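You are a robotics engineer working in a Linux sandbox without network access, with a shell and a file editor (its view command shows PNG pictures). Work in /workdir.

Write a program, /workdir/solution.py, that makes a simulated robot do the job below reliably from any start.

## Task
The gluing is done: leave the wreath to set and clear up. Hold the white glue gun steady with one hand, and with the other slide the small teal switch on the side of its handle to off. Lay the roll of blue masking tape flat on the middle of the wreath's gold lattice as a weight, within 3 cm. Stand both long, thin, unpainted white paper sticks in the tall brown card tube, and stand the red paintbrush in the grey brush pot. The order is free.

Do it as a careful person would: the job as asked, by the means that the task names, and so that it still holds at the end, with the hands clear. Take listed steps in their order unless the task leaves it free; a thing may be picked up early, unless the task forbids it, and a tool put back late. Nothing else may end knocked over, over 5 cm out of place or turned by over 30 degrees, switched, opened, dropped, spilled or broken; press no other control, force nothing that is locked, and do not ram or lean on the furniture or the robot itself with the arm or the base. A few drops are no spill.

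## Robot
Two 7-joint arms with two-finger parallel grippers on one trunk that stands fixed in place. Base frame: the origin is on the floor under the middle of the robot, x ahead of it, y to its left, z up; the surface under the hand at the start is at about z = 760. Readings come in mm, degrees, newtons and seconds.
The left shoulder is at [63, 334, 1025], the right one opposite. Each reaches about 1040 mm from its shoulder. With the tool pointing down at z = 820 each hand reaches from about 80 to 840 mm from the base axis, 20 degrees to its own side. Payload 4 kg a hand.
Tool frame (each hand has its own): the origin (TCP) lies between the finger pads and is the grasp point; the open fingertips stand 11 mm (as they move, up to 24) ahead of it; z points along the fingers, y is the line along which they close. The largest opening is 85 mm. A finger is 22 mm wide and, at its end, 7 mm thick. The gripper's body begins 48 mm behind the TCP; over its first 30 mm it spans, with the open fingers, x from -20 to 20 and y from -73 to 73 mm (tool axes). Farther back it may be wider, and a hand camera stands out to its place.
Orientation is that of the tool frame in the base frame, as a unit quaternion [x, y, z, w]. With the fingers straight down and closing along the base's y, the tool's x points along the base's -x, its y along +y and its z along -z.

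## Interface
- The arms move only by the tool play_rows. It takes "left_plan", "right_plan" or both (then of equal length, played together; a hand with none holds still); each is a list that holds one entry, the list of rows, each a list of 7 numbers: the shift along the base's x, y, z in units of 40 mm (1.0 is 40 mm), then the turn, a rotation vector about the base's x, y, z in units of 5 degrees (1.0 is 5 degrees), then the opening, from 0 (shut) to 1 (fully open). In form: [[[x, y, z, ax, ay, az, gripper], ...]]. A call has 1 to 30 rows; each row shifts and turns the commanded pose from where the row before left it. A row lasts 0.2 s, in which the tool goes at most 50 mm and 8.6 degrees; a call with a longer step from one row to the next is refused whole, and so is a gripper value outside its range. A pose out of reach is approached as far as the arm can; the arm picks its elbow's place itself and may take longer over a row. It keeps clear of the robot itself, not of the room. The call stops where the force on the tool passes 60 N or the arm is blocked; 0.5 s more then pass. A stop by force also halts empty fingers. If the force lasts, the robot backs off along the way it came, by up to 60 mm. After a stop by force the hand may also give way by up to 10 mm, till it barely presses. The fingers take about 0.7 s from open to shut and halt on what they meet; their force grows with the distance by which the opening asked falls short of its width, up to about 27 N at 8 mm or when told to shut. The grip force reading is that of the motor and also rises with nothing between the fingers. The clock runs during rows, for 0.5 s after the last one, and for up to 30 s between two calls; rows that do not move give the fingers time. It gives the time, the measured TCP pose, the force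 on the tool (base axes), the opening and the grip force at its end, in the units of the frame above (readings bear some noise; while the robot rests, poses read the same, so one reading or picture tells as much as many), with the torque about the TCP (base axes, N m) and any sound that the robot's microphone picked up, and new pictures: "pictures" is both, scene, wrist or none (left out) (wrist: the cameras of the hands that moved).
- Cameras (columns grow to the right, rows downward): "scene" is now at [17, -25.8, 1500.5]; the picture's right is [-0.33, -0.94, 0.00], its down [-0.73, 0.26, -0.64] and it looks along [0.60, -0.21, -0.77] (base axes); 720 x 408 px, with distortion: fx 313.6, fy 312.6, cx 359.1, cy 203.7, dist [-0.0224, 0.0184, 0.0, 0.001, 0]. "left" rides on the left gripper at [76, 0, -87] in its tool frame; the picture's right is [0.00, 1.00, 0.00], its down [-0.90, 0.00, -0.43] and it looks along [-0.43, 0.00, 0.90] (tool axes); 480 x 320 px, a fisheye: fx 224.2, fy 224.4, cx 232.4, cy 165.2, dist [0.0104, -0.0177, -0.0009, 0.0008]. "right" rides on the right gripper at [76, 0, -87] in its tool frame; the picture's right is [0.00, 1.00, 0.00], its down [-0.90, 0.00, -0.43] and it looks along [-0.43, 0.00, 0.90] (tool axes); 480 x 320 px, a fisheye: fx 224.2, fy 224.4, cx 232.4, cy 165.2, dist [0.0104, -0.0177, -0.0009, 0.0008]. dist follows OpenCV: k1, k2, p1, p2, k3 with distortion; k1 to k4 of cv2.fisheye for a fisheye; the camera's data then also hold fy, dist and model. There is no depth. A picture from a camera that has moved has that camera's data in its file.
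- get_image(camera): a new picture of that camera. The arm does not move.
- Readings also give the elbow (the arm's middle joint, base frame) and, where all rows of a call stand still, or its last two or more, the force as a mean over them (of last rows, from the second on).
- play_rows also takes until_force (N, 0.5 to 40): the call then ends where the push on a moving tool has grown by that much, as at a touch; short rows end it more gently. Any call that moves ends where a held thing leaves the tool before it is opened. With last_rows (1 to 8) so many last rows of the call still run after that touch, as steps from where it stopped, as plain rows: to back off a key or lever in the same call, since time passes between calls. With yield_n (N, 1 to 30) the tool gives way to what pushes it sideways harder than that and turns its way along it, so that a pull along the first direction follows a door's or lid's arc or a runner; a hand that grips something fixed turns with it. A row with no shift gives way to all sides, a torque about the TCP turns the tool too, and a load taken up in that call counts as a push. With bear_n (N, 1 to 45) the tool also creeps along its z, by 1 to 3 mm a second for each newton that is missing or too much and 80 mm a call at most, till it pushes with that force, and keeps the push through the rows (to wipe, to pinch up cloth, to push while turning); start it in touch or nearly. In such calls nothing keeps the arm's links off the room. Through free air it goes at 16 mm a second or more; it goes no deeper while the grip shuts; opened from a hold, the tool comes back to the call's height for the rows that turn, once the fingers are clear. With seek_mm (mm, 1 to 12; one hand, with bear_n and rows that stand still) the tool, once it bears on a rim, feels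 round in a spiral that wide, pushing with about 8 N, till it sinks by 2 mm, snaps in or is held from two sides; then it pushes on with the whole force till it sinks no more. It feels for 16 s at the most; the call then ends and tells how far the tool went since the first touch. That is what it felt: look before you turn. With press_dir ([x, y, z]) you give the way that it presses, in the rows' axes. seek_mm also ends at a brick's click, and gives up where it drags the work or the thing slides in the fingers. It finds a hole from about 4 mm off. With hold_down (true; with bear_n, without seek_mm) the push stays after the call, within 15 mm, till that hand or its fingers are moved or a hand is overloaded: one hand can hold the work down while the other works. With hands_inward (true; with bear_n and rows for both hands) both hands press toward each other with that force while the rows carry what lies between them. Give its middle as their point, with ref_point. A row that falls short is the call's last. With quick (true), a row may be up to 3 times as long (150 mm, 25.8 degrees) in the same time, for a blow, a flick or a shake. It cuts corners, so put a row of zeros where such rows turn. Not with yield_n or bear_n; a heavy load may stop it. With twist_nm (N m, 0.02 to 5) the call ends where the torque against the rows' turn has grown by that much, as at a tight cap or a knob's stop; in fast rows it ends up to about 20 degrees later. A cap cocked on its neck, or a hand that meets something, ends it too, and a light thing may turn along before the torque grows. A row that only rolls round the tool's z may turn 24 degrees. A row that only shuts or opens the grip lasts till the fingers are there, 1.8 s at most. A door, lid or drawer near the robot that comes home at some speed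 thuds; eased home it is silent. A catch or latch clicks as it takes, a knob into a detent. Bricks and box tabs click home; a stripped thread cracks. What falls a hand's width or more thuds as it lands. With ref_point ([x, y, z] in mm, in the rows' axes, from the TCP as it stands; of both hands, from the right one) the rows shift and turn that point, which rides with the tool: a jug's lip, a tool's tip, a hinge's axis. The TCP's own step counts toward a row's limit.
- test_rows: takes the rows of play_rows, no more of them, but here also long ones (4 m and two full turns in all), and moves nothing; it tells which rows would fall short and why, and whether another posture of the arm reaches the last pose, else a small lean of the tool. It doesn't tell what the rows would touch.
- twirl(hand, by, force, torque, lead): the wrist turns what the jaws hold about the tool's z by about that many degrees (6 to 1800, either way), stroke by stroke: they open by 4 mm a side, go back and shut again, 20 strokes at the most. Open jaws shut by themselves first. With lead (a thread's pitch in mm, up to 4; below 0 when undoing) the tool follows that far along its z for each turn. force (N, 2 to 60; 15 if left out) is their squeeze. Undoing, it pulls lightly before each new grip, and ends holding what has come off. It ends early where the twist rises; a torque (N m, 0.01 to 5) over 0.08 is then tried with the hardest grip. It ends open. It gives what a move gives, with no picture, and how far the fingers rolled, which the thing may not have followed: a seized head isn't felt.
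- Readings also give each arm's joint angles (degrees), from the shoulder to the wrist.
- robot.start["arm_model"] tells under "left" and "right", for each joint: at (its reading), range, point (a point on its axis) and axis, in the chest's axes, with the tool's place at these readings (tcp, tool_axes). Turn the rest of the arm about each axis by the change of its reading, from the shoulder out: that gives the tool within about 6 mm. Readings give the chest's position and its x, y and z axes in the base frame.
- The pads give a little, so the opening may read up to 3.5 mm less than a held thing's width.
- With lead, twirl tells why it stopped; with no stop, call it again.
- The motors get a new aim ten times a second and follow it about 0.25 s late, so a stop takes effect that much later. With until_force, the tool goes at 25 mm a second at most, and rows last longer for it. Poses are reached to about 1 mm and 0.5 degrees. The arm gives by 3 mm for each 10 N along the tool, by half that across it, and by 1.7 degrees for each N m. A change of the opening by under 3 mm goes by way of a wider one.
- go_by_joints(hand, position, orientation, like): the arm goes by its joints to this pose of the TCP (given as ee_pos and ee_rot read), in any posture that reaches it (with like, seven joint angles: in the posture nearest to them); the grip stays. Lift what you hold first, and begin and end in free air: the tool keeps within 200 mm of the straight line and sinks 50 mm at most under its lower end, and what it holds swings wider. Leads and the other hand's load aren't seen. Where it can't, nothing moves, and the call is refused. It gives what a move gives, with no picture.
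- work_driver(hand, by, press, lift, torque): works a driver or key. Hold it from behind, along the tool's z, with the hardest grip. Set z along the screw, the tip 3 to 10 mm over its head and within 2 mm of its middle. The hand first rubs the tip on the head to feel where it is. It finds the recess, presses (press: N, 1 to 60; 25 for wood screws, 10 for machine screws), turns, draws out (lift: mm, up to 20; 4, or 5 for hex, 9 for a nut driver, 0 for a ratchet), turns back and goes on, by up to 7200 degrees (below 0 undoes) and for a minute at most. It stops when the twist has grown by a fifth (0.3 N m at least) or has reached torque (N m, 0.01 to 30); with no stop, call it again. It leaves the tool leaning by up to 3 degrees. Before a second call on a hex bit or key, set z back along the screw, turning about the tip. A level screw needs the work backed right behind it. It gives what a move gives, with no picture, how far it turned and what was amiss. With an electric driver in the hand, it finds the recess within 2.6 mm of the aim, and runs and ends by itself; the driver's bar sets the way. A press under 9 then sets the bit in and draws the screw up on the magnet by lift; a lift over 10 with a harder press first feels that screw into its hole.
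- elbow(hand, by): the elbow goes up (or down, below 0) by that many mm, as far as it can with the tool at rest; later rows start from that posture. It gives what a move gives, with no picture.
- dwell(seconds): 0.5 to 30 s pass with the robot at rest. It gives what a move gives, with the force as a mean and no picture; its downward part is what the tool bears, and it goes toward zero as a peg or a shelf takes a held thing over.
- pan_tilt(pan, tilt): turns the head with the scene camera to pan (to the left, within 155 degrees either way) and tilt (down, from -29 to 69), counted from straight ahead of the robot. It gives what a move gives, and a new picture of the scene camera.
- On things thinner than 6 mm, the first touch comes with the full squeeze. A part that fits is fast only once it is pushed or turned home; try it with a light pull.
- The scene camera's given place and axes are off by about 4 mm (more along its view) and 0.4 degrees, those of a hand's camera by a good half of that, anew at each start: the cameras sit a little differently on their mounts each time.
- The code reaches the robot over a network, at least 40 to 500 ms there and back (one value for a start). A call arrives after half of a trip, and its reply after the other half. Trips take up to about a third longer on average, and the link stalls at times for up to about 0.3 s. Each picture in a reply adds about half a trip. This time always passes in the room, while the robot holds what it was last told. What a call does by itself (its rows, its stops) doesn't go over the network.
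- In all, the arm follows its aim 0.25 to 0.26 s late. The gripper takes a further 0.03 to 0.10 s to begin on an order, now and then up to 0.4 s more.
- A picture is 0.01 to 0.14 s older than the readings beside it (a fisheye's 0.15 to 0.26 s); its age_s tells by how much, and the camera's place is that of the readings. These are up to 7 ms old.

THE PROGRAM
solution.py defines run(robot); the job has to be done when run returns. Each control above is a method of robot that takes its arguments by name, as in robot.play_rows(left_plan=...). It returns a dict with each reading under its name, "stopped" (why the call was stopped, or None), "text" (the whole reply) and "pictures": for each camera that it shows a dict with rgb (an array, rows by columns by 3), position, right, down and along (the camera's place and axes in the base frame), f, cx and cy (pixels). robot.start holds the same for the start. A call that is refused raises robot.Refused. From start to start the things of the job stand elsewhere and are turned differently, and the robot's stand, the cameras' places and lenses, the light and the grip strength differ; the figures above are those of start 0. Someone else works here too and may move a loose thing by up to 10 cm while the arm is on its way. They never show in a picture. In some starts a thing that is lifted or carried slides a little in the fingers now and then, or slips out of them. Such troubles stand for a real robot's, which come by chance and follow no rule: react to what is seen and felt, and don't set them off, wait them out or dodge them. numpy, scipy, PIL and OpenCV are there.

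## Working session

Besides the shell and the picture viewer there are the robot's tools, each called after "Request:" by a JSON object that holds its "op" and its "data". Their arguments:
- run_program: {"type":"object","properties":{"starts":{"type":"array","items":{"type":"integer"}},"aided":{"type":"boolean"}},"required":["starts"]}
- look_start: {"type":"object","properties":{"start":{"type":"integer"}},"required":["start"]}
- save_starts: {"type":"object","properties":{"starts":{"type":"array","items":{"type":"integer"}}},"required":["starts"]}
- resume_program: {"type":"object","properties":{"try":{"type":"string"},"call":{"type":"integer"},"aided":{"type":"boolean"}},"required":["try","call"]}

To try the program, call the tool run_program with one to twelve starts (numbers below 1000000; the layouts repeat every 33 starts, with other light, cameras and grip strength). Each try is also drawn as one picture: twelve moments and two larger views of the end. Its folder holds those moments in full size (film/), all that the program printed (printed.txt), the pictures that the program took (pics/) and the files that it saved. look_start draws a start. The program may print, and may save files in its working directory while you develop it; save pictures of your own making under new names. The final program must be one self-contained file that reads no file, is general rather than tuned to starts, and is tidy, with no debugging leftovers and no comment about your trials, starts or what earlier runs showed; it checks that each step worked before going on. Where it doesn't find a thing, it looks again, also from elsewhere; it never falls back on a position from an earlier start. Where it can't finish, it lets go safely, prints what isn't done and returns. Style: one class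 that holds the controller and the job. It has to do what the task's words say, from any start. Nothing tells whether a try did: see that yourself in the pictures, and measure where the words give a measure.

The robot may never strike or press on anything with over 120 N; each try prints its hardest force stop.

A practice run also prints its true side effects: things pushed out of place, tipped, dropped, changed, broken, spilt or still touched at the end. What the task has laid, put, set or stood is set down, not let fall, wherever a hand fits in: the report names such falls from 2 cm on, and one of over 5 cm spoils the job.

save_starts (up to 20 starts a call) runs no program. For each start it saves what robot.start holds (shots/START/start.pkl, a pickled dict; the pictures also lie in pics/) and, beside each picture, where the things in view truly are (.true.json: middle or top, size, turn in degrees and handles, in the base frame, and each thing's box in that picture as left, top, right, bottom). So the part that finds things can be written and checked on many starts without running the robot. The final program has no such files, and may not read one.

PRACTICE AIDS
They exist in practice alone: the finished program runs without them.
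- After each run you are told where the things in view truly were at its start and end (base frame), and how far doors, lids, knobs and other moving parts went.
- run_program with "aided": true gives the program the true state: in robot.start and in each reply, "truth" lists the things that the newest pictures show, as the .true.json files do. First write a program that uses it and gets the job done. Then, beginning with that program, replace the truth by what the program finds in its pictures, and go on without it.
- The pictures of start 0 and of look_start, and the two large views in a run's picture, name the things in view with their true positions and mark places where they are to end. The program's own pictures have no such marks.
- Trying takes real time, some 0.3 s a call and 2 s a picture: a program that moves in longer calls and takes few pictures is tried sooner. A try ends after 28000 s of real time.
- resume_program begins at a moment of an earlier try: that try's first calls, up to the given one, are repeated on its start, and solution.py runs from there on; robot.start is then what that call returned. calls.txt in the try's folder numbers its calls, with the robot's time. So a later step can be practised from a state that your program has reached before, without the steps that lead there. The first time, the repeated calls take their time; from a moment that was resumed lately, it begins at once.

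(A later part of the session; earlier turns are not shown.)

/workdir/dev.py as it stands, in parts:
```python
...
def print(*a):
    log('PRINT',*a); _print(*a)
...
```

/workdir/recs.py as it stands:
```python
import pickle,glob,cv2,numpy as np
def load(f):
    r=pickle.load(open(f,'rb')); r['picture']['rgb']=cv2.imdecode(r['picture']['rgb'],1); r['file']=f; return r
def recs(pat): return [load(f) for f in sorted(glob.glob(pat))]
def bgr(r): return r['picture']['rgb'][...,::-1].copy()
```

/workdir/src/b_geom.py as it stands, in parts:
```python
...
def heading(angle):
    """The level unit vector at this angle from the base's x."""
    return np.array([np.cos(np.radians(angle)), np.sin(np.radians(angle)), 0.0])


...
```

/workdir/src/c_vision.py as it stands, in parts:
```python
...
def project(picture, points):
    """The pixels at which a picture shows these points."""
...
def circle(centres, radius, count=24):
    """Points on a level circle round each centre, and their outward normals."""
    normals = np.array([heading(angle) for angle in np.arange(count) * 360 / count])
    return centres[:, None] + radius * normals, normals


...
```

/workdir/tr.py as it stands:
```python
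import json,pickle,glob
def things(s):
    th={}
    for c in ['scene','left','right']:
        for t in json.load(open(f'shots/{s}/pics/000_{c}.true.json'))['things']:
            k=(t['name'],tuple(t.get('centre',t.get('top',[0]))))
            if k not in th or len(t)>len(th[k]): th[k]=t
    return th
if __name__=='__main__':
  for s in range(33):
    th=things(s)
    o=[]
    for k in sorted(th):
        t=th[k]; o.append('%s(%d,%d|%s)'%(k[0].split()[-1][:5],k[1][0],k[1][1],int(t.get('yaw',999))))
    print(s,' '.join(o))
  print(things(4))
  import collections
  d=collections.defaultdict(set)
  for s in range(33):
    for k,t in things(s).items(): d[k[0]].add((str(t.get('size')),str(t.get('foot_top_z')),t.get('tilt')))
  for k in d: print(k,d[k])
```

```bash
cd /workdir && cat src/c_vision.py src/cc_find.py dev.py chk.py
```

```text
# ---------------------------------------------------------------- reading pictures

def project(picture, points):
    """The pixels at which a picture shows these points."""
    offsets = points - np.asarray(picture["position"])
    x, y, z = (offsets @ np.asarray(picture[axis]) for axis in ("right", "down", "along"))
    k = picture["dist"]
    if picture["model"] == "fisheye":
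        radius = np.hypot(x, y) + 1e-9
        angle = np.minimum(np.arctan2(radius, z), 1.5)
        scale = angle * np.polyval([*k[::-1], 1], angle ** 2) / radius
        u, v = x * scale, y * scale
    else:
        x, y = (np.clip(part / np.maximum(z, 1), -1.6, 1.6) for part in (x, y))
        square = x * x + y * y
        scale = np.polyval([k[4], k[1], k[0], 1], square)
        u = x * scale + 2 * k[2] * x * y + k[3] * (square + 2 * x * x)
        v = y * scale + 2 * k[3] * x * y + k[2] * (square + 2 * y * y)
    return picture["f"] * u + picture["cx"], picture["fy"] * v + picture["cy"]


def read_colours(picture):
    """Adds layers to a picture: its lightness and colourfulness (logarithms) and its tints (0 to 1)."""
    logs = np.log(picture["rgb"].astype(np.float32) + 10)
    light = logs.mean(2)
    chroma = logs[..., [0, 2]] - logs[..., [1]]
    chroma -= np.median(chroma[(light >= np.percentile(light, 40)) & (light <= np.percentile(light, 80))], 0)
    colour = np.linalg.norm(chroma, axis=2)
    layers = {"light": light, "colour": colour}
    for name, (red, blue) in TINTS.items():
        along, across = chroma @ [red, blue], np.abs(chroma @ [blue, -red])
        layers[name] = np.clip((along - 1.3 * across) / (red ** 2 + blue ** 2), 0, 1)
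    return {**picture, **layers}


def sample(picture, layer, points):
    """A layer's values at these points; NaN where they are out of view."""
    columns, rows = project(picture, points)
    return ndimage.map_coordinates(picture[layer], [rows, columns], order=1, cval=np.nan)


def best_fit(score, *spans, rounds=3):
    """Search a grid over these spans, then ever finer ones round its best point. Gives that and its score."""
    for _ in range(rounds + 1):
        grid = np.stack(np.meshgrid(*spans, indexing="ij"), -1).reshape(-1, len(spans))
        scores = np.concatenate([score(part) for part in np.array_split(grid, len(grid) // 2000 + 1)])
        best = grid[np.argmax(scores)]
        spans = [value + (span[1] - span[0]) * np.linspace(-1, 1, 7) for value, span in zip(best, spans)]
    return best, scores.max()


def search_spans(near, reach, step):
    """Spans of x and y round a place, or over the whole table where there is none."""
    if near is None:
        return [np.arange(low, high, step) for low, high in REACH]
    return [value + np.arange(-reach, reach + 1, step) for value in near[:2]]


def edge_score(picture, layer, points, normals, margins, contrast):
    """For rows of points on an edge, how well a layer falls off across it by this contrast."""
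    falls = [sample(picture, layer, points - margin * normals) - sample(picture, layer, points + margin * normals)
             for margin in margins]
    return np.nan_to_num(np.clip(np.array(falls) / contrast, -0.5, 1)).mean((0, 2))


def circle(centres, radius, count=24):
    """Points on a level circle round each centre, and their outward normals."""
    normals = np.array([heading(angle) for angle in np.arange(count) * 360 / count])
    return centres[:, None] + radius * normals, normals


def outline(picture, centres, radius, height):
    """Points on the outline of a cylinder that stands on each centre, and their outward normals."""
    away = unit((centres - picture["position"]) * [1, 1, 0])[:, None]
    side = np.cross(UP, away)
    walls = int(height / 25)
    angles = np.radians([*np.arange(-75, 76, 15), *np.arange(105, 256, 15), *[90] * walls, *[270] * walls])[:, None]
    rises = np.array([height] * 11 + [0] * 11 + [*(np.arange(walls) + 0.5) / walls * height] * 2)[:, None]
    normals = np.cos(angles) * away + np.sin(angles) * side
    return centres[:, None] + radius * normals + rises * UP, normals


def on_level(places, z):
    return np.column_stack([places[:, :2], np.full(len(places), z)])


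def peaks(values, apart, least):
    """The indices of the local maxima above least, the highest first."""
    found = np.argwhere((values == ndimage.maximum_filter(values, apart)) & (values > least))
    return found[np.argsort(-values[tuple(found.T)])]


def mean_along(values, first, last):
    """For each row, the mean of the rows that lie from first to last beyond it."""
    total = np.cumsum(values, 0)
    low, high = (np.clip(np.arange(len(values)) + round(end), 0, len(values) - 1) for end in (first, last))
    return (total[high] - total[low]) / (round(last) - round(first))


def weigh_along(parts, step):
    """The weighted sum of such means, for parts given as (values, first mm, last mm, weight)."""
    return sum(weight * mean_along(values, first / step, last / step) for values, first, last, weight in parts)


def beside(values, gap):
    return np.roll(values, round(gap), 1), np.roll(values, -round(gap), 1)


def thin(values, gap):
    """By how much each value stands out from those to its left and right."""
    return values - sum(beside(values, gap)) / 2


def brush_look(step, red, tan):
    """How well a brush fits that ends at each place: a red handle, a bare ferrule, brown bristles."""
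    red, tan = thin(red, 14 / step), thin(tan, 14 / step)
    parts = [(red, -195, -56, 0.8), (red, -86, -56, 0.3), (np.abs(red), -52, 10, -0.8), (tan, -30, -3, 0.5)]
    return weigh_along(parts, step)


def stick_look(step, light, colour):
    """How well a stick fits that ends at each place: a fine colourless line with the same ground on both sides."""
    across = np.ones((1, int(7 / step) * 2 + 1), np.uint8)
    fine = cv2.morphologyEx(light, cv2.MORPH_CLOSE, across) - cv2.morphologyEx(light, cv2.MORPH_OPEN, across)
    fine = np.clip(cv2.GaussianBlur(fine, (0, 0), 2 / step) / 0.06, 0, 1) * np.clip(2 - colour / 0.1, 0, 1)
    line = thin(fine, 14 / step)
    more = np.maximum(line, 0)
    parts = [(line, -408, 0, 0.8), (line, -40, 0, 0.2), (more, 4, 50, -0.35), (more, -458, -412, -0.35)]
    border = mean_along(np.clip(np.subtract(*beside(light, 9 / step)), -0.12, 0.12), -408 / step, 0)
    return weigh_along(parts, step) - 4 * np.abs(border)


def rod_matches(picture, kind, origin, plane, size, step, angles, reach=np.inf, bounds=None):
    """Match a rod in a plane (two unit rows) round origin, within bounds of x and y, its top end within reach.

    Gives (score, ends) for the best matches, the best first; the ends are its foot and its top.
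    """
    look, names = (brush_look, ("red", "tan")) if kind == "brush" else (stick_look, ("light", "colour"))
    count = int(size / step)
    offsets = np.moveaxis(np.mgrid[-count:count + 1, -count:count + 1] * step, 0, -1)
    points = origin + offsets @ plane
    inside = bounds is None or np.all((points[..., :2] > bounds[:, 0]) & (points[..., :2] < bounds[:, 1]), axis=2)
    views = [np.nan_to_num(sample(picture, name, points)).astype(np.float32) * inside for name in names]
    too_far = 0.2 * (np.linalg.norm(offsets, axis=2) / reach) ** 4
    matches = []
    for angle in angles:
        spin = cv2.getRotationMatrix2D((count, count), -float(angle), 1)
        score = look(step, *(cv2.warpAffine(view, spin, view.shape) for view in views)) - too_far
        along, across = heading(angle)[:2] @ plane, heading(angle + 90)[:2] @ plane
        for _ in range(3):
            row, column = np.unravel_index(np.argmax(score), score.shape)
            top = origin + offsets[row, column] @ [along, across]
            matches.append((score[row, column], np.array([top - RODS[kind]["length"] * along, top])))
            score[:, max(0, column - round(12 / step)):column + round(12 / step)] = -np.inf
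    return sorted(matches, key=lambda match: -match[0])


# ---------------------------------------------------------------- finding things
# Each finder gives None where it isn't sure. near is where the thing was seen last.

def find_holder(picture, holder, near=None):
    """The middle of the foot of the brown tube or of the pot, which is grey and a little darker than the table."""
    def score(places):
        points, normals = outline(picture, on_level(places, TABLE), HOLDER_RADIUS, HOLDER_HEIGHT[holder])
        if holder == "tube":
            return edge_score(picture, "tan", points, normals, (3, 7), 0.8)
        colour = np.nan_to_num(sample(picture, "colour", points - 12 * normals), nan=1)
        return (edge_score(picture, "light", points, normals, (3, 7), -0.17) - 2.5 * np.median(colour, axis=1)
                - 2 * np.maximum(edge_score(picture, "light", points, normals, (12,), -1.5) - 0.35, 0))

    place, quality = best_fit(score, *search_spans(near, 120, 7))
    DBG.append(quality)
    return at_height(place, TABLE) if quality > (0.5 if holder == "tube" else 0.66) else None


def find_wreath(picture, near=None):
    """The middle of the lattice's top, from both edges of the card ring."""
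    def score(places):
        centres = on_level(places, LATTICE_TOP)
        outer, inner = (edge_score(picture, "tan", *circle(centres, radius, 40), (3, 7, 12), contrast)
                        for radius, contrast in ((WREATH_RADIUS, 0.8), (WREATH_RADIUS - 26, -0.8)))
        return outer + inner / 2

    place, quality = best_fit(score, *search_spans(near, 120, 10))
    DBG.append(quality)
    return at_height(place, LATTICE_TOP) if quality > 0.33 else None


def find_tape(picture, near=None, wreath=None):
    """The middle of the roll's underside: level with near, or else on the table or on the wreath."""
    def resting(places):
        if near is not None:
            return on_level(places, near[2])
        on_wreath = np.linalg.norm(places - wreath[:2], axis=1) < WREATH_RADIUS
        return np.column_stack([places, np.where(on_wreath, LATTICE_TOP, TABLE)])

    def score(places):
        centres = resting(places)
        outer = edge_score(picture, "blue", *outline(picture, centres, TAPE_OUTER, TAPE_HEIGHT), (2, 6), 0.7)
        inner = edge_score(picture, "blue", *circle(centres + TAPE_HEIGHT * UP, TAPE_INNER + 3), (2, 6), -0.7)
        return (outer + inner) / 2

    place, quality = best_fit(score, *search_spans(near, 120, 5))
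    DBG.append(quality)
    return resting(place[None])[0] if quality > 0.36 else None


def find_gun(picture):
    """The glue gun's frame, from its teal parts: the trigger, the cone of the nozzle and the switch."""
    sides = np.roll(TRIGGER, -1, 0) - TRIGGER
    edge = on_level(np.vstack([TRIGGER + share * sides for share in (0.15, 0.38, 0.62, 0.85)]), TRIGGER_TOP)
    outward = np.tile(np.cross(unit(on_level(sides, 0)), UP), (4, 1))
    middle = at_height(TRIGGER.mean(0), 0)
    parts = [(edge, outward, 0.5), (*circle(CONE[None], 8, 8), 0.35), (*circle((SWITCH_TOP - 2) * UP[None], 4, 8), 0.15)]

    def score(frames):
        spins, total = Rotation.from_euler("z", -frames[:, 2:], degrees=True).as_matrix(), 0
        for points, normals, weight in parts:
            spots, normals = on_level(frames, 0)[:, None] + (points - middle) @ spins, normals @ spins
            if points is edge:      # where the trigger's side shows, its outline is the lower edge
                spots[..., 2] -= TRIGGER_DEPTH * (((picture["position"] - spots) * normals).sum(2) > 0)
            total += weight * edge_score(picture, "teal", spots, normals, (2, 5), 0.9)
        return total

    places = np.stack(np.meshgrid(*search_spans(None, 0, 3.0), indexing="ij"), -1)
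    teal = np.nan_to_num(sample(picture, "teal", on_level(places.reshape(-1, 2), TRIGGER_TOP))).reshape(places.shape[:2])
    fits = [best_fit(score, *search_spans(places[tuple(peak)], 12, 4), np.arange(-180.0, 180.0, 6))
            for peak in peaks(ndimage.gaussian_filter(teal, 4), 15, 0.15)[:4]]
    frame, quality = max(fits, key=lambda fit: fit[1], default=(None, 0))
    DBG.append(quality)
    if quality < 0.35:
        return None
    return {"switch": at_height(frame[:2] - (turn(UP, frame[2]) @ middle)[:2], SWITCH_TOP), "angle": frame[2]}


def find_dot(picture, layer, near, radius, contrast):
    """The middle of a dot that stands out by this contrast, level with near and close to it."""
    def score(places):
        return edge_score(picture, layer, *circle(on_level(places, near[2]), radius, 12), (1, 2, 3), contrast)

    place, quality = best_fit(score, *search_spans(near, 13, 1.0), rounds=1)
    DBG.append(quality)
    return at_height(place, near[2]) if quality > 0.62 else None


def find_table(picture):
    """The bounds of x and y of the table top within the arms' reach; beyond an edge the picture is darker."""
    def edge(outward, first, last, along):
        places = np.arange(first, last, 2.0)
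        points = places[:, None, None] * outward + along[:, None] * np.abs(np.cross(UP, outward)) + TABLE * UP
        light = sample(picture, "light", points)
        found = peaks(np.percentile(np.nan_to_num(light[:-4] - light[4:]), 30, axis=1), 9, 0.1)
        return places[found.min() + 1] if len(found) else last

    (near, far), (right, left) = REACH
    near = -edge(heading(180), -450, -near, np.arange(-450.0, 451.0, 10))
    along = near + np.arange(20.0, 500.0, 10)
    return np.array([[near, far], [-edge(heading(-90), 500, -right, along), edge(heading(90), 500, left, along)]])


def find_rods(picture, kind, table, mouth=None):
    """The ends (foot, top) of such rods that lie on the table, the surest first.

    mouth is the middle of the holder's mouth if rods stand in it; what seems to lie there is left out.
    """
    origin = at_height(table.mean(1), TABLE + RODS[kind]["radius"])
    angles = np.arange(0, 180, 1.25) if kind == "stick" else np.arange(0, 360, 3.0)
    rods, least = [], 0.55
    for score, ends in rod_matches(picture, kind, origin, LEVEL, 870, 3.0, angles, bounds=table):
        if score < least:
            break
        spots = np.linspace(*ends, 40)
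        if mouth is not None:
            sights = unit(np.linspace(*(ends + [[-150], [150]] * unit(ends[1] - ends[0])), 140) - picture["position"])
            if np.linalg.norm(np.cross(sights, mouth - picture["position"]), axis=1).min() < HOLDER_RADIUS:
                continue
        if all(np.mean(distance.cdist(spots, np.linspace(*rod, 80)).min(1) < 15) < 0.35 for rod in rods):
            DBG.append(score)
            rods.append(ends)
            least = max(least, score - 0.22)
    return rods or None


def follow_rod(picture, kind, near):
    """The ends of a lying rod, seen from close above its top end."""
    angles = bearing(near[1] - near[0]) + np.arange(-20, 20.5, 1.0)
    score, ends = rod_matches(picture, kind, near[1], LEVEL, 270, 1.0, angles, reach=110)[0]
    DBG.append(score)
    return ends if score > RODS[kind]["clear"] else None


def held_top(picture, pose):
    """How far a held rod stands out of the fingers toward the hand camera, whose view ends at 105 mm."""
    ahead, across = np.arange(25.0, 106.0), np.arange(-20.0, 20.1, 0.5)
    points = pose[0] + np.stack(np.broadcast_arrays(ahead[:, None], across, ROD_DEPTH), -1) @ pose[1].T
    light = np.nan_to_num(sample(picture, "light", points))
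    fine = ndimage.uniform_filter1d(np.abs(ndimage.gaussian_filter(light, (2.5, 2), order=(0, 2))), 11) + 1e-5
    line = fine[:, np.argmax(fine[:30].mean(0) * (np.abs(across) < 5))]
    between = np.sqrt(np.percentile(fine, 35) * np.percentile(line[:30], 30))      # the ground's and the rod's
    return ahead[np.argmax(np.cumsum(np.clip(np.log(line / between), -0.8, 0.3)))]


def held_swing(picture, kind, pose):
    """By how much a held rod has turned in the fingers, seen from the side."""
    spec = RODS[kind]
    along = np.arange(20 - spec["held"], spec["length"] - spec["held"] - 10, 3.0)
    along = along[(along < -25) | ((along > 25) & (kind == "stick"))]

    def score(lines):
        depth, swing = ROD_DEPTH + lines[:, :1], np.radians(lines[:, 1:])
        points = np.stack([along * np.cos(swing), depth + along * np.sin(swing)], -1) @ pose[1].T[[0, 2]] + pose[0]
        middle, *sides = (sample(picture, "red" if kind == "brush" else "light", points + aside * pose[1][:, 2])
                          for aside in np.array([0, -2.5, 2.5]) * spec["radius"])
        ridge = np.abs(middle - np.mean(sides, 0)) - np.abs(np.subtract(*sides)) / 2
        return np.nan_to_num(np.clip(ridge / (0.9 if kind == "brush" else 0.06), -0.3, 1)).mean(1)

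    line, quality = best_fit(score, np.arange(-18.0, 18.1, 1.5), np.arange(-40.0, 40.1, 0.4), rounds=1)
    DBG.append(quality)
    return line[1] if quality > (0.2 if kind == "brush" else 0.5) else None


def rod_in_mouth(picture, kind, mouth):
    """Whether a rod crosses the holder's mouth: a red one in the pot, a pale one before the tube's brown wall."""
    away = unit((mouth - picture["position"]) * [1, 1, 0])
    offsets = np.moveaxis(np.mgrid[-14:27:2.0, -60:61:1.0], 0, -1)
    points = mouth + offsets @ [away, np.cross(UP, away)]
    rod = sample(picture, "red", points) if kind == "brush" else 1 - sample(picture, "tan", points)
    stands_out = ndimage.white_tophat(np.nan_to_num(rod), (1, 25))[:, 28:-28]
    DBG.append(np.percentile(stands_out.max(1), 70))
    return np.percentile(stands_out.max(1), 70) > 0.3
DBG=[]

import pickle, time as _time
def log(*a):
    with open('log.txt','a') as f: f.write(' '.join(map(str,a))+'\n')
_print=print
def print(*a):
    log('PRINT',*a); _print(*a)
class Dev(WreathJob):
    verbose = True
    ncall = 0
    def call(self, control, **a):
        r = WreathJob.call(self, control, **a)
        self.ncall += 1
        Dev.me = self
        self.watch_truth(r)
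        hand = a.get('hand') or ('left' if 'left_plan' in a else 'right' if 'right_plan' in a else None)
        if hand and self.verbose:
            extra = {k: v for k, v in a.items() if k not in ('hand', 'left_plan', 'right_plan', 'position', 'orientation', 'like')}
            s = f"#{self.ncall} t={r['time']} {control[:4]} {hand[0]} {r[hand+'_ee_pos']} F{r[hand+'_force']} w{r[hand+'_gripper_width']} g{r[hand+'_grasp_force']} {extra or ''}"
            if 'like' in a: s += f" dq={np.abs(self.joints(hand)-a['like']).max():.1f} dp={np.linalg.norm(self.pose(hand)[0]-a['position']):.1f} J{np.round(self.joints(hand)).astype(int).tolist()}" + (f" LIKE{np.round(a['like']).astype(int).tolist()}" if np.abs(self.joints(hand)-a['like']).max()>10 else '')
            if r['stopped']: s += ' touch' if 'as much as was asked' in r['stopped'] else ' STOP ' + str(r['stopped'])
            snd = [l for l in r['text'].split('\n') if 'sound' in l or 'heard' in l]
            log(s, *snd)
        return r
    def true(self, name):
        return [t for t in self.state.get('truth', []) if t['name'] == name]
    nshot = 0
    last = None
    def record(self, what, picture):
        if picture is self.last: return self.nshot
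        self.last = picture; self.nshot += 1
        p = {k: v for k, v in picture.items() if k not in ('light', 'colour', *TINTS)}; p['rgb'] = cv2.imencode('.png', picture['rgb'])[1]
        pickle.dump(dict(what=what, picture=p, truth=self.state.get('truth'), call=self.ncall,
                         poses={h: self.pose(h) for h in HANDS}, joints={h: self.joints(h) for h in HANDS}, widths={h: self.width(h) for h in HANDS}),
                    open('rec_%03d_%s.pkl' % (self.nshot, what.replace(' ', '_')), 'wb'))
        return self.nshot
    def watch_truth(self, r): pass
def _fmt(x):
    if isinstance(x, dict): return '%s a%.1f' % (_fmt(x['switch']), x['angle'])
    if isinstance(x, list): return ' & '.join(map(_fmt, x))
    if isinstance(x, np.ndarray): return str(np.round(x[..., :2]).astype(int).tolist()).replace(' ', '')
    return '%.1f' % x if isinstance(x, float) else str(x)
def _wrap(name):
    f = globals()[name]
    def g(picture, *a):
        DBG.clear(); x = f(picture, *a)
        tag = a[0] if a and isinstance(a[0], str) else ''
        n = Dev.me.record((name + ' ' + tag).strip(), picture)
        log('  ?', n, 'hand' if picture['model'] == 'fisheye' else 'head', name, tag, _fmt(x), 'q', *['%.2f' % q for q in DBG])
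        return x
    globals()[name] = g
DBG = globals().get('DBG', [])
for _n in 'find_table find_holder find_wreath find_tape find_gun find_dot find_rods follow_rod held_top held_swing rod_in_mouth'.split(): _wrap(_n)
def run(robot):
    Dev(robot).run()
# summary of runs: troubles and weakest scores
import sys,glob,re
for d in sorted(glob.glob(sys.argv[1])):
    L=open(d+'/log.txt').read().split('\n'); q={}
    for l in L:
        if l.startswith('  ?'):
            w=l.split(); k=w[2][:2]+':'+w[3].replace('find_','')[:6]+(':'+w[4][:2] if w[4] in('tube','pot','teal','light','brush','stick') else '')
            v=[float(x) for x in l.split(' q')[1].split()]
            if 'None' in l:
                if 'light' not in k and 'rods' not in k: q.setdefault('NONE '+k,[]).extend(v)
            elif 'held_t' in k: q.setdefault(k,[]).append(float(w[4]))
            else: q.setdefault(k,[]).extend(v)
    t=[l for l in L if l.startswith('#')][-1].split()[1]
    print(d.split('/')[1],t,*[l[6:90] for l in L if l.startswith('PRINT')],*[l[:150] for l in L if 'STOP' in l or 'LIKE' in l],sep=' | ')
    if len(sys.argv)>2: print('    ',' '.join('%s=%s'%(k,'%.2f'%min(v) if 'held_t' not in k else '/'.join('%d'%x for x in v)) for k,v in q.items() if v))
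```

```bash
cd /workdir && ls runs runs/009 runs/009/* | head -60; cat ksim.py; cat data.py
```

```text
runs:
003_start0
004_start0
004_start2
005_start2
006_start0
007_start0
007_start1
007_start2
007_start3
008_start1
008_start14
008_start16
008_start18
008_start19
008_start24
008_start31
008_start9
009_start37
009_start38
009_start39
009_start43
# kinematic dry run of the whole job with true places
import sys, pickle, time, numpy as np, glob
exec(''.join(open(f).read() for f in sorted(glob.glob('src/[a-y]*_*.py'))))
from tr import things
def ends(t):
    d = heading(t['yaw']) * t['size'][0] / 2
    return np.array([np.array(t['centre']) - d, np.array(t['centre']) + d])
class Fake:
    class Refused(Exception): pass
    def __init__(s,n):
        s.start=pickle.load(open(f'shots/{n}/start.pkl','rb')); T=list(things(n).values()); g=lambda n:[t for t in T if t['name']==n]
        t=g('glue gun')[0]; a=t['yaw']+90; gx=t['centre']
        s.gun=dict(switch=at_height(np.array(gx) + turn(UP, a) @ [15.5, 47.7, 0], SWITCH_TOP), angle=a); s.slid=0
        s.hold={'tube':at_height(g('tall card tube')[0]['centre'],TABLE),'pot':at_height(g('brush pot')[0]['centre'],TABLE)}
        s.tape=np.array(g('masking tape')[0]['centre'])-[0,0,12]; s.mid=np.array(g('lattice')[0]['top'])
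        s.rods={'brush':[ends(t) for t in g('art brush') if abs(t['centre'][1]-gx[1]-237)>8],'stick':[ends(t) for t in g('unpainted paper stick')]}
        s.legs=0; s.maxz=0; s.len=0
class K(WreathJob):
    def put(s,hand,j):
        _,_,p,A=forward(s.arms[hand],j); s.state[hand+'_joint angles']=list(j); s.state[hand+'_ee_pos']=p[0]; s.state[hand+'_ee_rot']=Rotation.from_matrix(A[0]).as_quat()
        s.robot.maxz=max(s.robot.maxz,p[0][2])
    def call(s,c,**a):
        if c=='go_by_joints': s.robot.len+=np.linalg.norm(a['like']-s.joints(a['hand'])); s.put(a['hand'],np.array(a['like'])); s.robot.legs+=1
        return {'stopped':None}
    def play(s,hand,shift=(0,0,0),spin=(0,0,0),**k):
        p,A=s.pose(hand); j,ok=converge(s.arms[hand],s.joints(hand)[None],p+shift,(Rotation.from_rotvec(spin,degrees=True).as_matrix()@A)[None],12)
        if not ok[0] or s.joint_room(hand,j)[0]<0: print('   short',hand,np.round(p),np.round(shift),np.round(j))
        s.put(hand,j[0])
    def touch(s,hand,shift,**k): s.play(hand,np.array(shift)*0.5); s.robot.slid+=abs(shift[2])<1; return True
    def photo(s,c): return None
    def grip(s,hand,o):
        s.opening[hand]=o; s.state[hand+'_gripper_width']=o or getattr(s,'next',{'left':38,'right':0})[hand]; return s.width(hand)
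    def take_tape(s,*a): s.next={h:20 for h in HANDS}; WreathJob.take_tape(s,*a); s.robot.tape=s.robot.mid
    def take_rod(s,hand,kind,rod):
        s.next={h:6 for h in HANDS}; s.kind=kind; WreathJob.take_rod(s,hand,kind,rod); s.log.append(hand[0])
        s.robot.rods[kind]=[e for e in s.robot.rods[kind] if np.linalg.norm(e.mean(0)-rod.mean(0))>5]
    def route(s,hand,goal):
        t0=time.time(); r=WreathJob.route(s,hand,goal)
        if len(r)>1: s.log.append('%d/%.1fs'%(len(r),time.time()-t0))
        return r
    def let_go(s):
        WreathJob.let_go(s)
def find_table(p): return None
def find_holder(p,h,n=None): return F.hold[h]
def find_gun(p): return F.gun
def find_dot(p,l,near,*a): return on_gun(F.gun,[0,7*F.slid,SWITCH_TOP]) if l=='teal' else on_gun(F.gun,LAMP) if F.slid else None
def find_wreath(p,n=None): return F.mid
def find_tape(p,*a): return F.tape
def find_rods(p,k,*a): return F.rods[k] or None
def follow_rod(p,k,n): return n
def held_top(p,pose): return RODS[J.kind]['length']-RODS[J.kind]['held']
def held_swing(p,k,pose): return SW
def rod_in_mouth(*a): return True
SW=float(sys.argv[3]) if len(sys.argv)>3 else 0.
for n in range(int(sys.argv[1]),33,int(sys.argv[2])):
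    F=Fake(n); J=K(F); J.log=[]; t0=time.time(); print(n,end=' ')
    _p=print; out=[]
    print=lambda *a,**k: out.append(' '.join(map(str,a)))
    J.run(); print=_p
    print(F.legs,int(F.len),int(F.maxz),'%.0fs'%(time.time()-t0),*J.log,'|',*out,flush=True)
import pickle,glob,json,numpy as np,cv2
from recs import *
from tr import things
def shots():
    out=[]
    for d in sorted(glob.glob('shots/*'),key=lambda d:int(d.split('/')[1])):
        s=int(d.split('/')[1]); st=pickle.load(open(d+'/start.pkl','rb'))
        out.append(dict(what='shot',picture=st['pictures']['scene'],truth=json.load(open(d+'/pics/000_scene.true.json'))['things'],file=d,layout=s%33))
    return out
def allrecs(pat='runs/0*_start*/rec_*.pkl'):
    R=recs(pat)
    for r in R: r['layout']=int(r['file'].split('start')[1].split('/')[0])%33
    return R
def T(r,name): return [t for t in (r['truth'] or []) if t['name']==name]
_L={}
def L(r,name):
    if r['layout'] not in _L: _L[r['layout']]=list(things(r['layout']).values())
    return T(r,name) or [t for t in _L[r['layout']] if t['name']==name]ls: cannot access 'runs/009': No such file or directory
ls: cannot access 'runs/009/*': No such file or directory
```

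```bash
cd /workdir && ls runs/009_start39 | head -80; cat runs/009_start39/printed.txt; grep -n "" runs/009_start39/log.txt | sed -n '150,260p' | cut -c1-220
```

```text
calls.txt
film
film.png
log.txt
pics
printed.txt
rec_001_find_table.pkl
rec_002_find_gun.pkl
rec_003_find_gun.pkl
rec_004_find_dot_teal.pkl
rec_005_find_dot_light.pkl
rec_006_find_dot_teal.pkl
rec_007_find_dot_light.pkl
rec_008_find_table.pkl
rec_009_find_tape.pkl
rec_010_find_tape.pkl
rec_011_find_tape.pkl
rec_012_find_table.pkl
rec_013_find_tape.pkl
rec_014_find_tape.pkl
rec_015_find_table.pkl
rec_016_find_tape.pkl
rec_017_find_tape.pkl
rec_018_find_table.pkl
rec_019_find_tape.pkl
rec_020_find_tape.pkl
rec_021_find_table.pkl
rec_022_follow_rod_brush.pkl
rec_023_held_top.pkl
rec_024_find_holder_pot.pkl
rec_025_find_holder_pot.pkl
rec_026_find_holder_pot.pkl
rec_027_find_table.pkl
rec_028_find_table.pkl
rec_029_follow_rod_stick.pkl
rec_030_follow_rod_stick.pkl
rec_031_held_top.pkl
rec_032_find_holder_tube.pkl
rec_033_find_holder_tube.pkl
rec_034_find_holder_tube.pkl
rec_035_find_table.pkl
rec_036_follow_rod_stick.pkl
rec_037_follow_rod_stick.pkl
rec_038_find_table.pkl
rec_039_follow_rod_stick.pkl
rec_040_find_table.pkl
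rec_041_follow_rod_stick.pkl
rec_042_find_table.pkl
rec_043_follow_rod_stick.pkl
rec_044_find_table.pkl
rec_045_follow_rod_stick.pkl
rec_046_find_table.pkl
rec_047_follow_rod_stick.pkl
rec_048_find_table.pkl
rec_049_find_tape.pkl
rec_050_find_tape.pkl
rec_051_find_wreath.pkl
rec_052_find_table.pkl
solution.py
weight_lattice: the tape isn't where it was
weight_lattice: the left hand has lost what it held
weight_lattice: the left arm was stopped: stopped (left hand): the held thing left the tool; the commanded pose is now the measured one
weight_lattice: the left hand has lost what it held
weight_lattice: the left arm was stopped: stopped (left hand): the held thing left the tool; the commanded pose is now the measured one
weight_lattice: the left arm was stopped: stopped (left hand): the held thing left the tool; the commanded pose is now the measured one
stand_rods: the fingers missed the stick
stand_rods: the left arm has no posture for its next step
stand_rods: the left arm has no posture for its next step
stand_rods: the left arm has no posture for its next step
stand_rods: the left arm has no posture for its next step
stand_rods: the left arm has no posture for its next step
Not done: stand both sticks in the tube
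150:  ? 26 hand rod_in_mouth brush True q 1.00
151:#146 t=253.4 go_b r [552.1, -325.7, 1029.3] F[0.3, -0.2, 0.2] w69.9 g0.1  dq=2.1 dp=0.5 J[-11, 30, -2, 72, -15, 85, 61]
152:#147 t=257.6 go_b r [419.6, -620.8, 1270.1] F[-0.7, 0.6, -0.4] w69.9 g0.0  dq=0.6 dp=0.9 J[-19, 9, 24, 59, -3, 93, -3]
153:  ? 27 head find_table  [[298,1100],[-820,690]] q
154:  ? 27 head find_holder tube [453,-396] q 0.95
155:  ? 27 head find_holder pot [337,37] q 0.76
156:  ? 27 head find_rods brush None q
157:  ? 28 head find_table  [[298,1100],[-820,690]] q
158:  ? 28 head find_holder tube [453,-396] q 0.95
159:  ? 28 head find_holder pot [337,40] q 0.76
160:  ? 28 head find_rods stick [[464,-167],[491,240]] & [[450,-385],[414,22]] q 0.74 0.67
161:#152 t=268.3 play l [419.7, 619.8, 1270.2] F[0.4, 0.8, 0.6] w30.0 g0.0 
162:#153 t=270.4 go_b l [613.1, 294.9, 1096.9] F[0.4, 0.4, -0.3] w30.0 g0.1  dq=0.6 dp=1.0 J[13, 27, 10, 63, 2, 81, 20]
163:#154 t=273.2 go_b l [469.3, -83.3, 904.8] F[1.0, 0.1, 0.3] w30.0 g0.1  dq=2.0 dp=1.1 J[39, 44, -12, 68, 9, 69, 43]
164:  ? 29 hand follow_rod stick [[494,284],[468,-123]] q 0.56
165:#157 t=276.3 go_b l [473.7, -39.1, 905.0] F[0.4, 0.2, 0.3] w30.0 g0.0  dq=0.4 dp=1.6 J[36, 40, -10, 75, 7, 65, 47]
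166:  ? 30 hand follow_rod stick [[496,286],[469,-121]] q 0.64
167:#160 t=279.6 play l [474.0, -38.2, 803.6] F[-0.6, 0.3, -0.9] w30.0 g0.1 
168:#161 t=282.1 play l [473.2, -38.0, 783.6] F[-0.2, 0.9, 0.6] w30.0 g0.2 {'until_force': 2.0} touch
169:#162 t=283.7 play l [473.1, -38.8, 784.6] F[-0.7, 0.3, 0.8] w30.0 g0.0 
170:#163 t=285.3 play l [472.7, -38.6, 784.5] F[-0.4, 0.0, -0.1] w5.8 g25.5 
171:#164 t=287.2 play l [472.0, -37.5, 899.9] F[-0.1, -0.8, -1.8] w5.8 g26.1 
172:  ? 31 hand held_top  83.0 q
173:#167 t=291.3 go_b l [409.3, -243.7, 1088.5] F[0.4, -0.3, -1.3] w5.8 g25.5  dq=0.5 dp=0.6 J[39, 31, -12, 72, -28, 51, 62]
174:#168 t=293.9 go_b l [349.6, -329.1, 1369.8] F[0.2, -0.3, 0.7] w5.8 g25.5  dq=1.4 dp=0.5 J[41, 22, -15, 67, -63, 39, 76]
175:#169 t=295.9 go_b l [453.5, -375.5, 1350.3] F[-0.1, -0.7, 0.9] w5.8 g26.1  dq=2.4 dp=1.0 J[39, 36, -13, 58, -86, 40, 95]
176:#170 t=296.7 play l [452.8, -376.7, 1350.0] F[-1.5, 0.8, -0.7] w5.8 g26.3 {'until_force': 3}
177:  ? 32 head find_holder tube [447,-397] q 0.90
178:  ? 32 head held_swing stick -0.4 q 0.86
179:#173 t=302.6 play l [452.0, -376.4, 1269.4] F[-0.2, 0.0, 0.0] w5.8 g26.0 {'until_force': 3}
180:  ? 33 head find_holder tube [447,-397] q 0.88
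181:  ? 33 head held_swing stick -0.3 q 0.83
182:#176 t=310.4 play l [449.8, -376.3, 1129.9] F[0.1, 0.9, 0.6] w5.8 g25.7 {'until_force': 3}
183:#177 t=312.3 play l [455.3, -404.4, 1114.9] F[1.1, -0.4, -0.3] w5.8 g26.1 {'until_force': 3}
184:#178 t=314.9 play l [455.6, -404.3, 1094.6] F[-0.2, -0.5, 0.4] w5.8 g25.7 {'until_force': 2.0} touch
185:#179 t=316.5 play l [455.6, -404.3, 1094.6] F[-0.1, -0.4, -0.3] w24.0 g0.1 
186:#180 t=318.2 play l [455.4, -333.4, 1118.6] F[-0.2, -0.4, 0.2] w24.0 g0.1 
187:#181 t=320.0 play l [456.3, -292.8, 1120.7] F[-0.5, 0.1, -0.3] w70.4 g0.0 
188:  ? 34 hand find_holder tube [448,-396] q 0.94
189:  ? 34 hand rod_in_mouth stick True q 0.58
190:#184 t=325.1 go_b l [651.4, 167.6, 1183.4] F[-0.3, 0.3, -0.6] w70.4 g0.0  dq=0.4 dp=0.6 J[14, 22, 16, 64, -30, 70, 37]
191:#185 t=327.9 go_b l [419.3, 620.0, 1270.0] F[-0.4, 0.3, -0.1] w70.4 g0.1  dq=2.7 dp=0.7 J[-14, 9, 31, 59, -4, 93, -2]
192:  ? 35 head find_table  [[298,1100],[-820,690]] q
193:  ? 35 head find_holder tube [452,-396] q 0.93
194:  ? 35 head find_holder pot [336,38] q 0.75
195:  ? 35 head find_rods stick [[450,-388],[415,19]] q 0.68
196:#188 t=333.9 play l [419.8, 619.4, 1270.1] F[-0.3, -1.0, -0.5] w30.5 g0.0 
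197:#189 t=338.9 go_b l [591.0, 281.7, 1095.2] F[0.9, -0.2, 0.0] w30.5 g0.1  dq=0.5 dp=0.5 J[20, 23, 22, 70, -6, 78, -69]
198:#190 t=343.0 go_b l [421.7, -64.0, 904.2] F[-0.6, 0.5, -0.2] w30.5 g0.0  dq=1.2 dp=0.3 J[55, 38, 13, 80, -9, 63, -135]
199:  ? 36 hand follow_rod stick [[450,-334],[407,72]] q 0.58
200:#193 t=346.3 go_b l [416.1, -9.7, 904.2] F[-0.2, -0.3, -0.1] w30.5 g0.0  dq=0.8 dp=0.9 J[52, 33, 14, 90, -9, 59, -131]
201:  ? 37 hand follow_rod stick [[447,-303],[405,103]] q 0.55
202:#196 t=349.6 play l [418.0, 11.7, 834.0] F[-1.8, -7.1, 49.6] w33.7 g8.1 
203:#197 t=350.7 play l [418.7, 12.0, 832.9] F[-0.5, 0.0, -0.4] w30.5 g0.1 {'until_force': 2.0} touch
204:#198 t=351.5 play l [417.6, 11.9, 834.2] F[-0.2, 0.5, 0.4] w30.5 g0.1 
205:#199 t=353.2 play l [417.6, 11.8, 834.2] F[0.4, 0.4, 0.2] w0.0 g20.7 
206:PRINT stand_rods: the fingers missed the stick
207:#200 t=354.4 play l [416.5, 12.8, 873.9] F[0.2, 0.3, 0.7] w0.0 g20.9 
208:#201 t=355.8 play l [422.9, 13.9, 959.7] F[-0.2, 0.3, 0.7] w0.0 g21.0 
209:#202 t=359.9 go_b l [559.1, 315.8, 1116.3] F[-0.3, 0.7, -0.9] w0.0 g20.3  dq=2.0 dp=0.5 J[15, 19, 19, 72, -6, 81, -66]
210:#203 t=363.9 go_b l [420.5, 620.0, 1270.5] F[0.6, -0.2, -0.5] w0.0 g20.9  dq=1.4 dp=0.7 J[-17, 9, 27, 59, -3, 93, -3]
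211:  ? 38 head find_table  [[298,1100],[-820,692]] q
212:  ? 38 head find_holder tube [452,-396] q 0.93
213:  ? 38 head find_holder pot [336,39] q 0.81
214:  ? 38 head find_rods stick [[450,-387],[415,20]] q 0.70
215:#206 t=370.0 play l [420.3, 620.2, 1270.6] F[-0.6, 0.3, -0.5] w30.0 g0.2 
216:#207 t=373.1 go_b l [569.7, 413.2, 1156.8] F[-0.5, -0.5, -0.1] w30.0 g0.0  dq=2.0 dp=0.5 J[5, 18, 20, 66, -4, 83, -48]
217:#208 t=376.2 go_b l [570.5, 151.0, 1031.0] F[-0.2, -1.2, 0.1] w30.0 g0.0  dq=0.9 dp=0.4 J[30, 28, 17, 73, -7, 73, -91]
218:#209 t=379.2 go_b l [421.2, -63.0, 903.6] F[-0.3, -0.1, -0.1] w30.0 g0.1  dq=1.0 dp=0.8 J[55, 38, 13, 81, -9, 63, -135]
219:  ? 39 hand follow_rod stick [[453,-325],[403,80]] q 0.56
220:PRINT stand_rods: the left arm has no posture for its next step
221:#212 t=384.4 go_b l [571.2, 151.2, 1031.6] F[1.0, -0.9, -0.8] w30.0 g0.1  dq=1.5 dp=0.5 J[30, 28, 17, 73, -6, 73, -92]
222:#213 t=387.6 go_b l [570.1, 413.0, 1158.0] F[0.5, 0.6, 0.6] w30.0 g0.1  dq=1.5 dp=0.9 J[6, 19, 21, 66, -4, 83, -48]
223:#214 t=390.8 go_b l [419.5, 620.4, 1270.3] F[1.0, 0.2, 0.1] w30.0 g0.1  dq=1.7 dp=0.7 J[-18, 9, 26, 59, -4, 93, -3]
224:  ? 40 head find_table  [[298,1100],[-820,690]] q
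225:  ? 40 head find_holder tube [452,-396] q 0.93
226:  ? 40 head find_holder pot [336,39] q 0.80
227:  ? 40 head find_rods stick [[450,-385],[414,22]] q 0.73
228:#217 t=396.8 play l [419.8, 620.3, 1270.1] F[0.4, 0.3, 0.4] w30.0 g0.1 
229:#218 t=399.9 go_b l [570.1, 413.1, 1156.6] F[-0.4, 0.5, 0.7] w30.0 g0.0  dq=0.4 dp=0.6 J[7, 19, 22, 66, -5, 83, -46]
230:#219 t=402.9 go_b l [571.1, 151.9, 1031.0] F[-0.1, -0.9, 0.7] w30.0 g0.1  dq=0.3 dp=0.6 J[30, 28, 17, 73, -7, 73, -91]
231:#220 t=406.0 go_b l [420.9, -60.9, 904.5] F[-0.5, 0.1, 0.1] w30.0 g0.1  dq=0.9 dp=0.9 J[55, 37, 13, 81, -9, 62, -135]
232:  ? 41 hand follow_rod stick [[445,-331],[410,75]] q 0.55
233:PRINT stand_rods: the left arm has no posture for its next step
234:#223 t=411.0 go_b l [570.2, 152.9, 1032.7] F[0.1, -1.0, -0.7] w30.0 g0.0  dq=1.8 dp=0.9 J[30, 28, 16, 74, -6, 72, -92]
235:#224 t=414.1 go_b l [568.7, 413.6, 1157.5] F[-0.3, 0.5, -0.1] w30.0 g0.0  dq=1.8 dp=0.6 J[6, 18, 20, 66, -4, 83, -48]
236:#225 t=417.1 go_b l [419.3, 620.1, 1270.4] F[-0.4, 0.7, 0.3] w30.0 g0.0  dq=2.0 dp=0.8 J[-18, 9, 26, 59, -3, 93, -3]
237:  ? 42 head find_table  [[298,1100],[-820,690]] q
238:  ? 42 head find_holder tube [452,-396] q 0.93
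239:  ? 42 head find_holder pot [336,39] q 0.81
240:  ? 42 head find_rods stick [[450,-385],[414,22]] q 0.73
241:#228 t=423.0 play l [419.7, 619.8, 1270.3] F[-0.9, -0.1, 0.5] w30.0 g0.1 
242:#229 t=426.1 go_b l [569.8, 412.7, 1156.5] F[0.0, -0.3, 0.1] w30.0 g0.1  dq=2.1 dp=0.4 J[5, 18, 19, 66, -4, 82, -48]
243:#230 t=429.2 go_b l [570.5, 152.0, 1031.1] F[0.2, -0.6, -0.2] w30.0 g0.0  dq=0.6 dp=0.2 J[30, 28, 16, 74, -6, 72, -92]
244:#231 t=432.2 go_b l [420.8, -61.1, 904.2] F[-0.7, 0.1, 0.1] w30.0 g0.0  dq=0.8 dp=0.8 J[55, 37, 13, 81, -9, 63, -135]
245:  ? 43 hand follow_rod stick [[449,-330],[407,76]] q 0.58
246:PRINT stand_rods: the left arm has no posture for its next step
247:#234 t=437.2 go_b l [570.1, 152.5, 1031.9] F[0.1, -0.2, 0.4] w30.0 g0.1  dq=0.3 dp=0.8 J[31, 28, 18, 74, -7, 73, -91]
248:#235 t=440.3 go_b l [569.0, 413.6, 1157.3] F[0.0, -0.7, -0.3] w30.0 g0.1  dq=3.2 dp=1.0 J[5, 18, 20, 66, -4, 83, -48]
249:#236 t=443.3 go_b l [420.0, 620.2, 1269.7] F[-0.7, 0.3, -0.2] w30.0 g0.0  dq=0.3 dp=0.4 J[-16, 9, 28, 59, -4, 93, -3]
250:  ? 44 head find_table  [[298,1100],[-820,692]] q
251:  ? 44 head find_holder tube [452,-396] q 0.93
252:  ? 44 head find_holder pot [336,39] q 0.81
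253:  ? 44 head find_rods stick [[450,-387],[415,20]] q 0.69
254:#239 t=449.3 play l [420.4, 619.9, 1269.7] F[0.4, -0.2, 0.5] w30.0 g0.0 
255:#240 t=452.4 go_b l [570.3, 412.5, 1156.9] F[-0.9, -0.1, 0.0] w30.0 g0.0  dq=1.6 dp=0.2 J[6, 18, 21, 66, -4, 83, -48]
256:#241 t=455.4 go_b l [571.3, 151.0, 1030.8] F[0.5, -0.5, 0.3] w30.0 g0.1  dq=1.4 dp=0.5 J[31, 28, 18, 74, -7, 73, -91]
257:#242 t=458.5 go_b l [421.3, -63.0, 903.5] F[0.1, 0.7, 0.3] w30.0 g0.0  dq=0.6 dp=0.8 J[55, 38, 13, 81, -9, 63, -135]
258:  ? 45 hand follow_rod stick [[453,-324],[403,81]] q 0.56
259:PRINT stand_rods: the left arm has no posture for its next step
260:#245 t=463.7 go_b l [570.8, 150.4, 1031.9] F[0.9, 0.9, -0.2] w30.0 g0.0  dq=0.8 dp=0.6 J[31, 28, 17, 74, -6, 73, -92]
```

```bash
cd /workdir && cat mont.py recs.py vis.py tr.py; python3 - <<'E'
import pickle,cv2,numpy as np
ims=[]
for n in ['035_find_table','036_follow_rod_stick','037_follow_rod_stick']:
    r=pickle.load(open(f'runs/009_start39/rec_{n}.pkl','rb'))
    im=cv2.imdecode(r['picture']['rgb'],1)[...,::-1]
    print([ (t['name'],t.get('centre'),t.get('yaw'),t['size']) for t in r['truth'] if 'stick' in t['name'] or 'pot' in t['name']])
    ims.append(im)
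a=cv2.resize(ims[0],None,fx=2,fy=2,interpolation=cv2.INTER_CUBIC)
b=cv2.resize(np.hstack(ims[1:]),None,fx=1.5,fy=1.5,interpolation=cv2.INTER_CUBIC)
cv2.imwrite('/tmp/v.png',np.vstack([a,b]))
E
```

```text
import sys,cv2,numpy as np
def mont(files,out,cols=2,scale=1.0,labels=None):
    ims=[cv2.imread(f) if isinstance(f,str) else f for f in files]
    ims=[cv2.resize(i,None,fx=scale,fy=scale,interpolation=cv2.INTER_CUBIC if scale>1 else cv2.INTER_AREA) for i in ims]
    h=max(i.shape[0] for i in ims); w=max(i.shape[1] for i in ims)
    rows=(len(ims)+cols-1)//cols
    M=np.zeros((rows*h,cols*w,3),np.uint8)
    for k,i in enumerate(ims):
        r,c=divmod(k,cols); M[r*h:r*h+i.shape[0],c*w:c*w+i.shape[1]]=i
        if labels: cv2.putText(M,str(labels[k]),(c*w+4,r*h+16),0,0.55,(0,0,255),2)
    cv2.imwrite(out,M)
if __name__=='__main__':
    mont(sys.argv[4:],sys.argv[1],int(sys.argv[2]),float(sys.argv[3]))
import pickle,glob,cv2,numpy as np
def load(f):
    r=pickle.load(open(f,'rb')); r['picture']['rgb']=cv2.imdecode(r['picture']['rgb'],1); r['file']=f; return r
def recs(pat): return [load(f) for f in sorted(glob.glob(pat))]
def bgr(r): return r['picture']['rgb'][...,::-1].copy()
from data import *
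import time
exec(''.join(open(f).read() for f in sorted(glob.glob('src/[a-c]*_*.py'))))
def P(r):
    if 'light' not in r['picture']: r['picture']=read_colours(r['picture'])
    return r['picture']
def cam(r): return 'hand' if r['picture']['model']=='fisheye' else 'head'
import json,pickle,glob
def things(s):
    th={}
    for c in ['scene','left','right']:
        for t in json.load(open(f'shots/{s}/pics/000_{c}.true.json'))['things']:
            k=(t['name'],tuple(t.get('centre',t.get('top',[0]))))
            if k not in th or len(t)>len(th[k]): th[k]=t
    return th
if __name__=='__main__':
  for s in range(33):
    th=things(s)
    o=[]
    for k in sorted(th):
        t=th[k]; o.append('%s(%d,%d|%s)'%(k[0].split()[-1][:5],k[1][0],k[1][1],int(t.get('yaw',999))))
    print(s,' '.join(o))
  print(things(4))
  import collections
  d=collections.defaultdict(set)
  for s in range(33):
    for k,t in things(s).items(): d[k[0]].add((str(t.get('size')),str(t.get('foot_top_z')),t.get('tilt')))
  for k in d: print(k,d[k])
[('unpainted paper stick', [425.0, -110.0, 763.0], 96.0, [408.0, 7.0, 6.0]), ('unpainted paper stick', [454.0, -426.0, 966.0], -93.0, [408.0, 7.0, 6.0]), ('brush pot', [338.0, 40.0, 809.0], -105.0, [80.0, 80.0, 98.0])]
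[('unpainted paper stick', [425.0, -110.0, 763.0], 96.0, [408.0, 7.0, 6.0]), ('unpainted paper stick', [454.0, -426.0, 966.0], -93.0, [408.0, 7.0, 6.0]), ('brush pot', [338.0, 40.0, 809.0], -105.0, [80.0, 80.0, 98.0]), ('long gold stick', [730.0, -30.0, 786.0], -102.0, [407.0, 6.0, 6.0]), ('long gold stick', [771.0, -32.0, 786.0], -103.0, [422.0, 6.0, 6.0]), ('long gold stick', [811.0, -33.0, 786.0], -103.0, [408.0, 5.0, 5.0]), ('trimmed gold stick', [808.0, -152.0, 778.0], -22.0, [212.0, 6.0, 6.0]), ('trimmed gold stick', [824.0, -114.0, 778.0], -21.0, [286.0, 7.0, 6.0])]Traceback (most recent call last):
  File "<stdin>", line 6, in <module>
KeyError: 'size'
```

View /tmp/v.png

```text
The path /tmp/v.png does not exist. Please provide a valid path.
```

```bash
cd /workdir && python3 - <<'E'
from vis import *
ims=[]
for n in ['035_find_table','036_follow_rod_stick','037_follow_rod_stick']:
    r=load(f'runs/009_start39/rec_{n}.pkl')
    im=bgr(r); s=2 if 'table' in n else 1.5
    im=cv2.resize(im,None,fx=s,fy=s,interpolation=cv2.INTER_CUBIC)
    e=np.array([425,-110,763.])+np.array([[-204],[204]])*heading(96)
    u,v=project(r['picture'],e)
    for a,b in zip(u,v): cv2.circle(im,(int(a*s),int(b*s)),9,(0,0,255),1)
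    ims.append(im)
cv2.imwrite('/tmp/v.png',np.vstack([ims[0],np.hstack(ims[1:])]))
E
```

```text
(no output)
```

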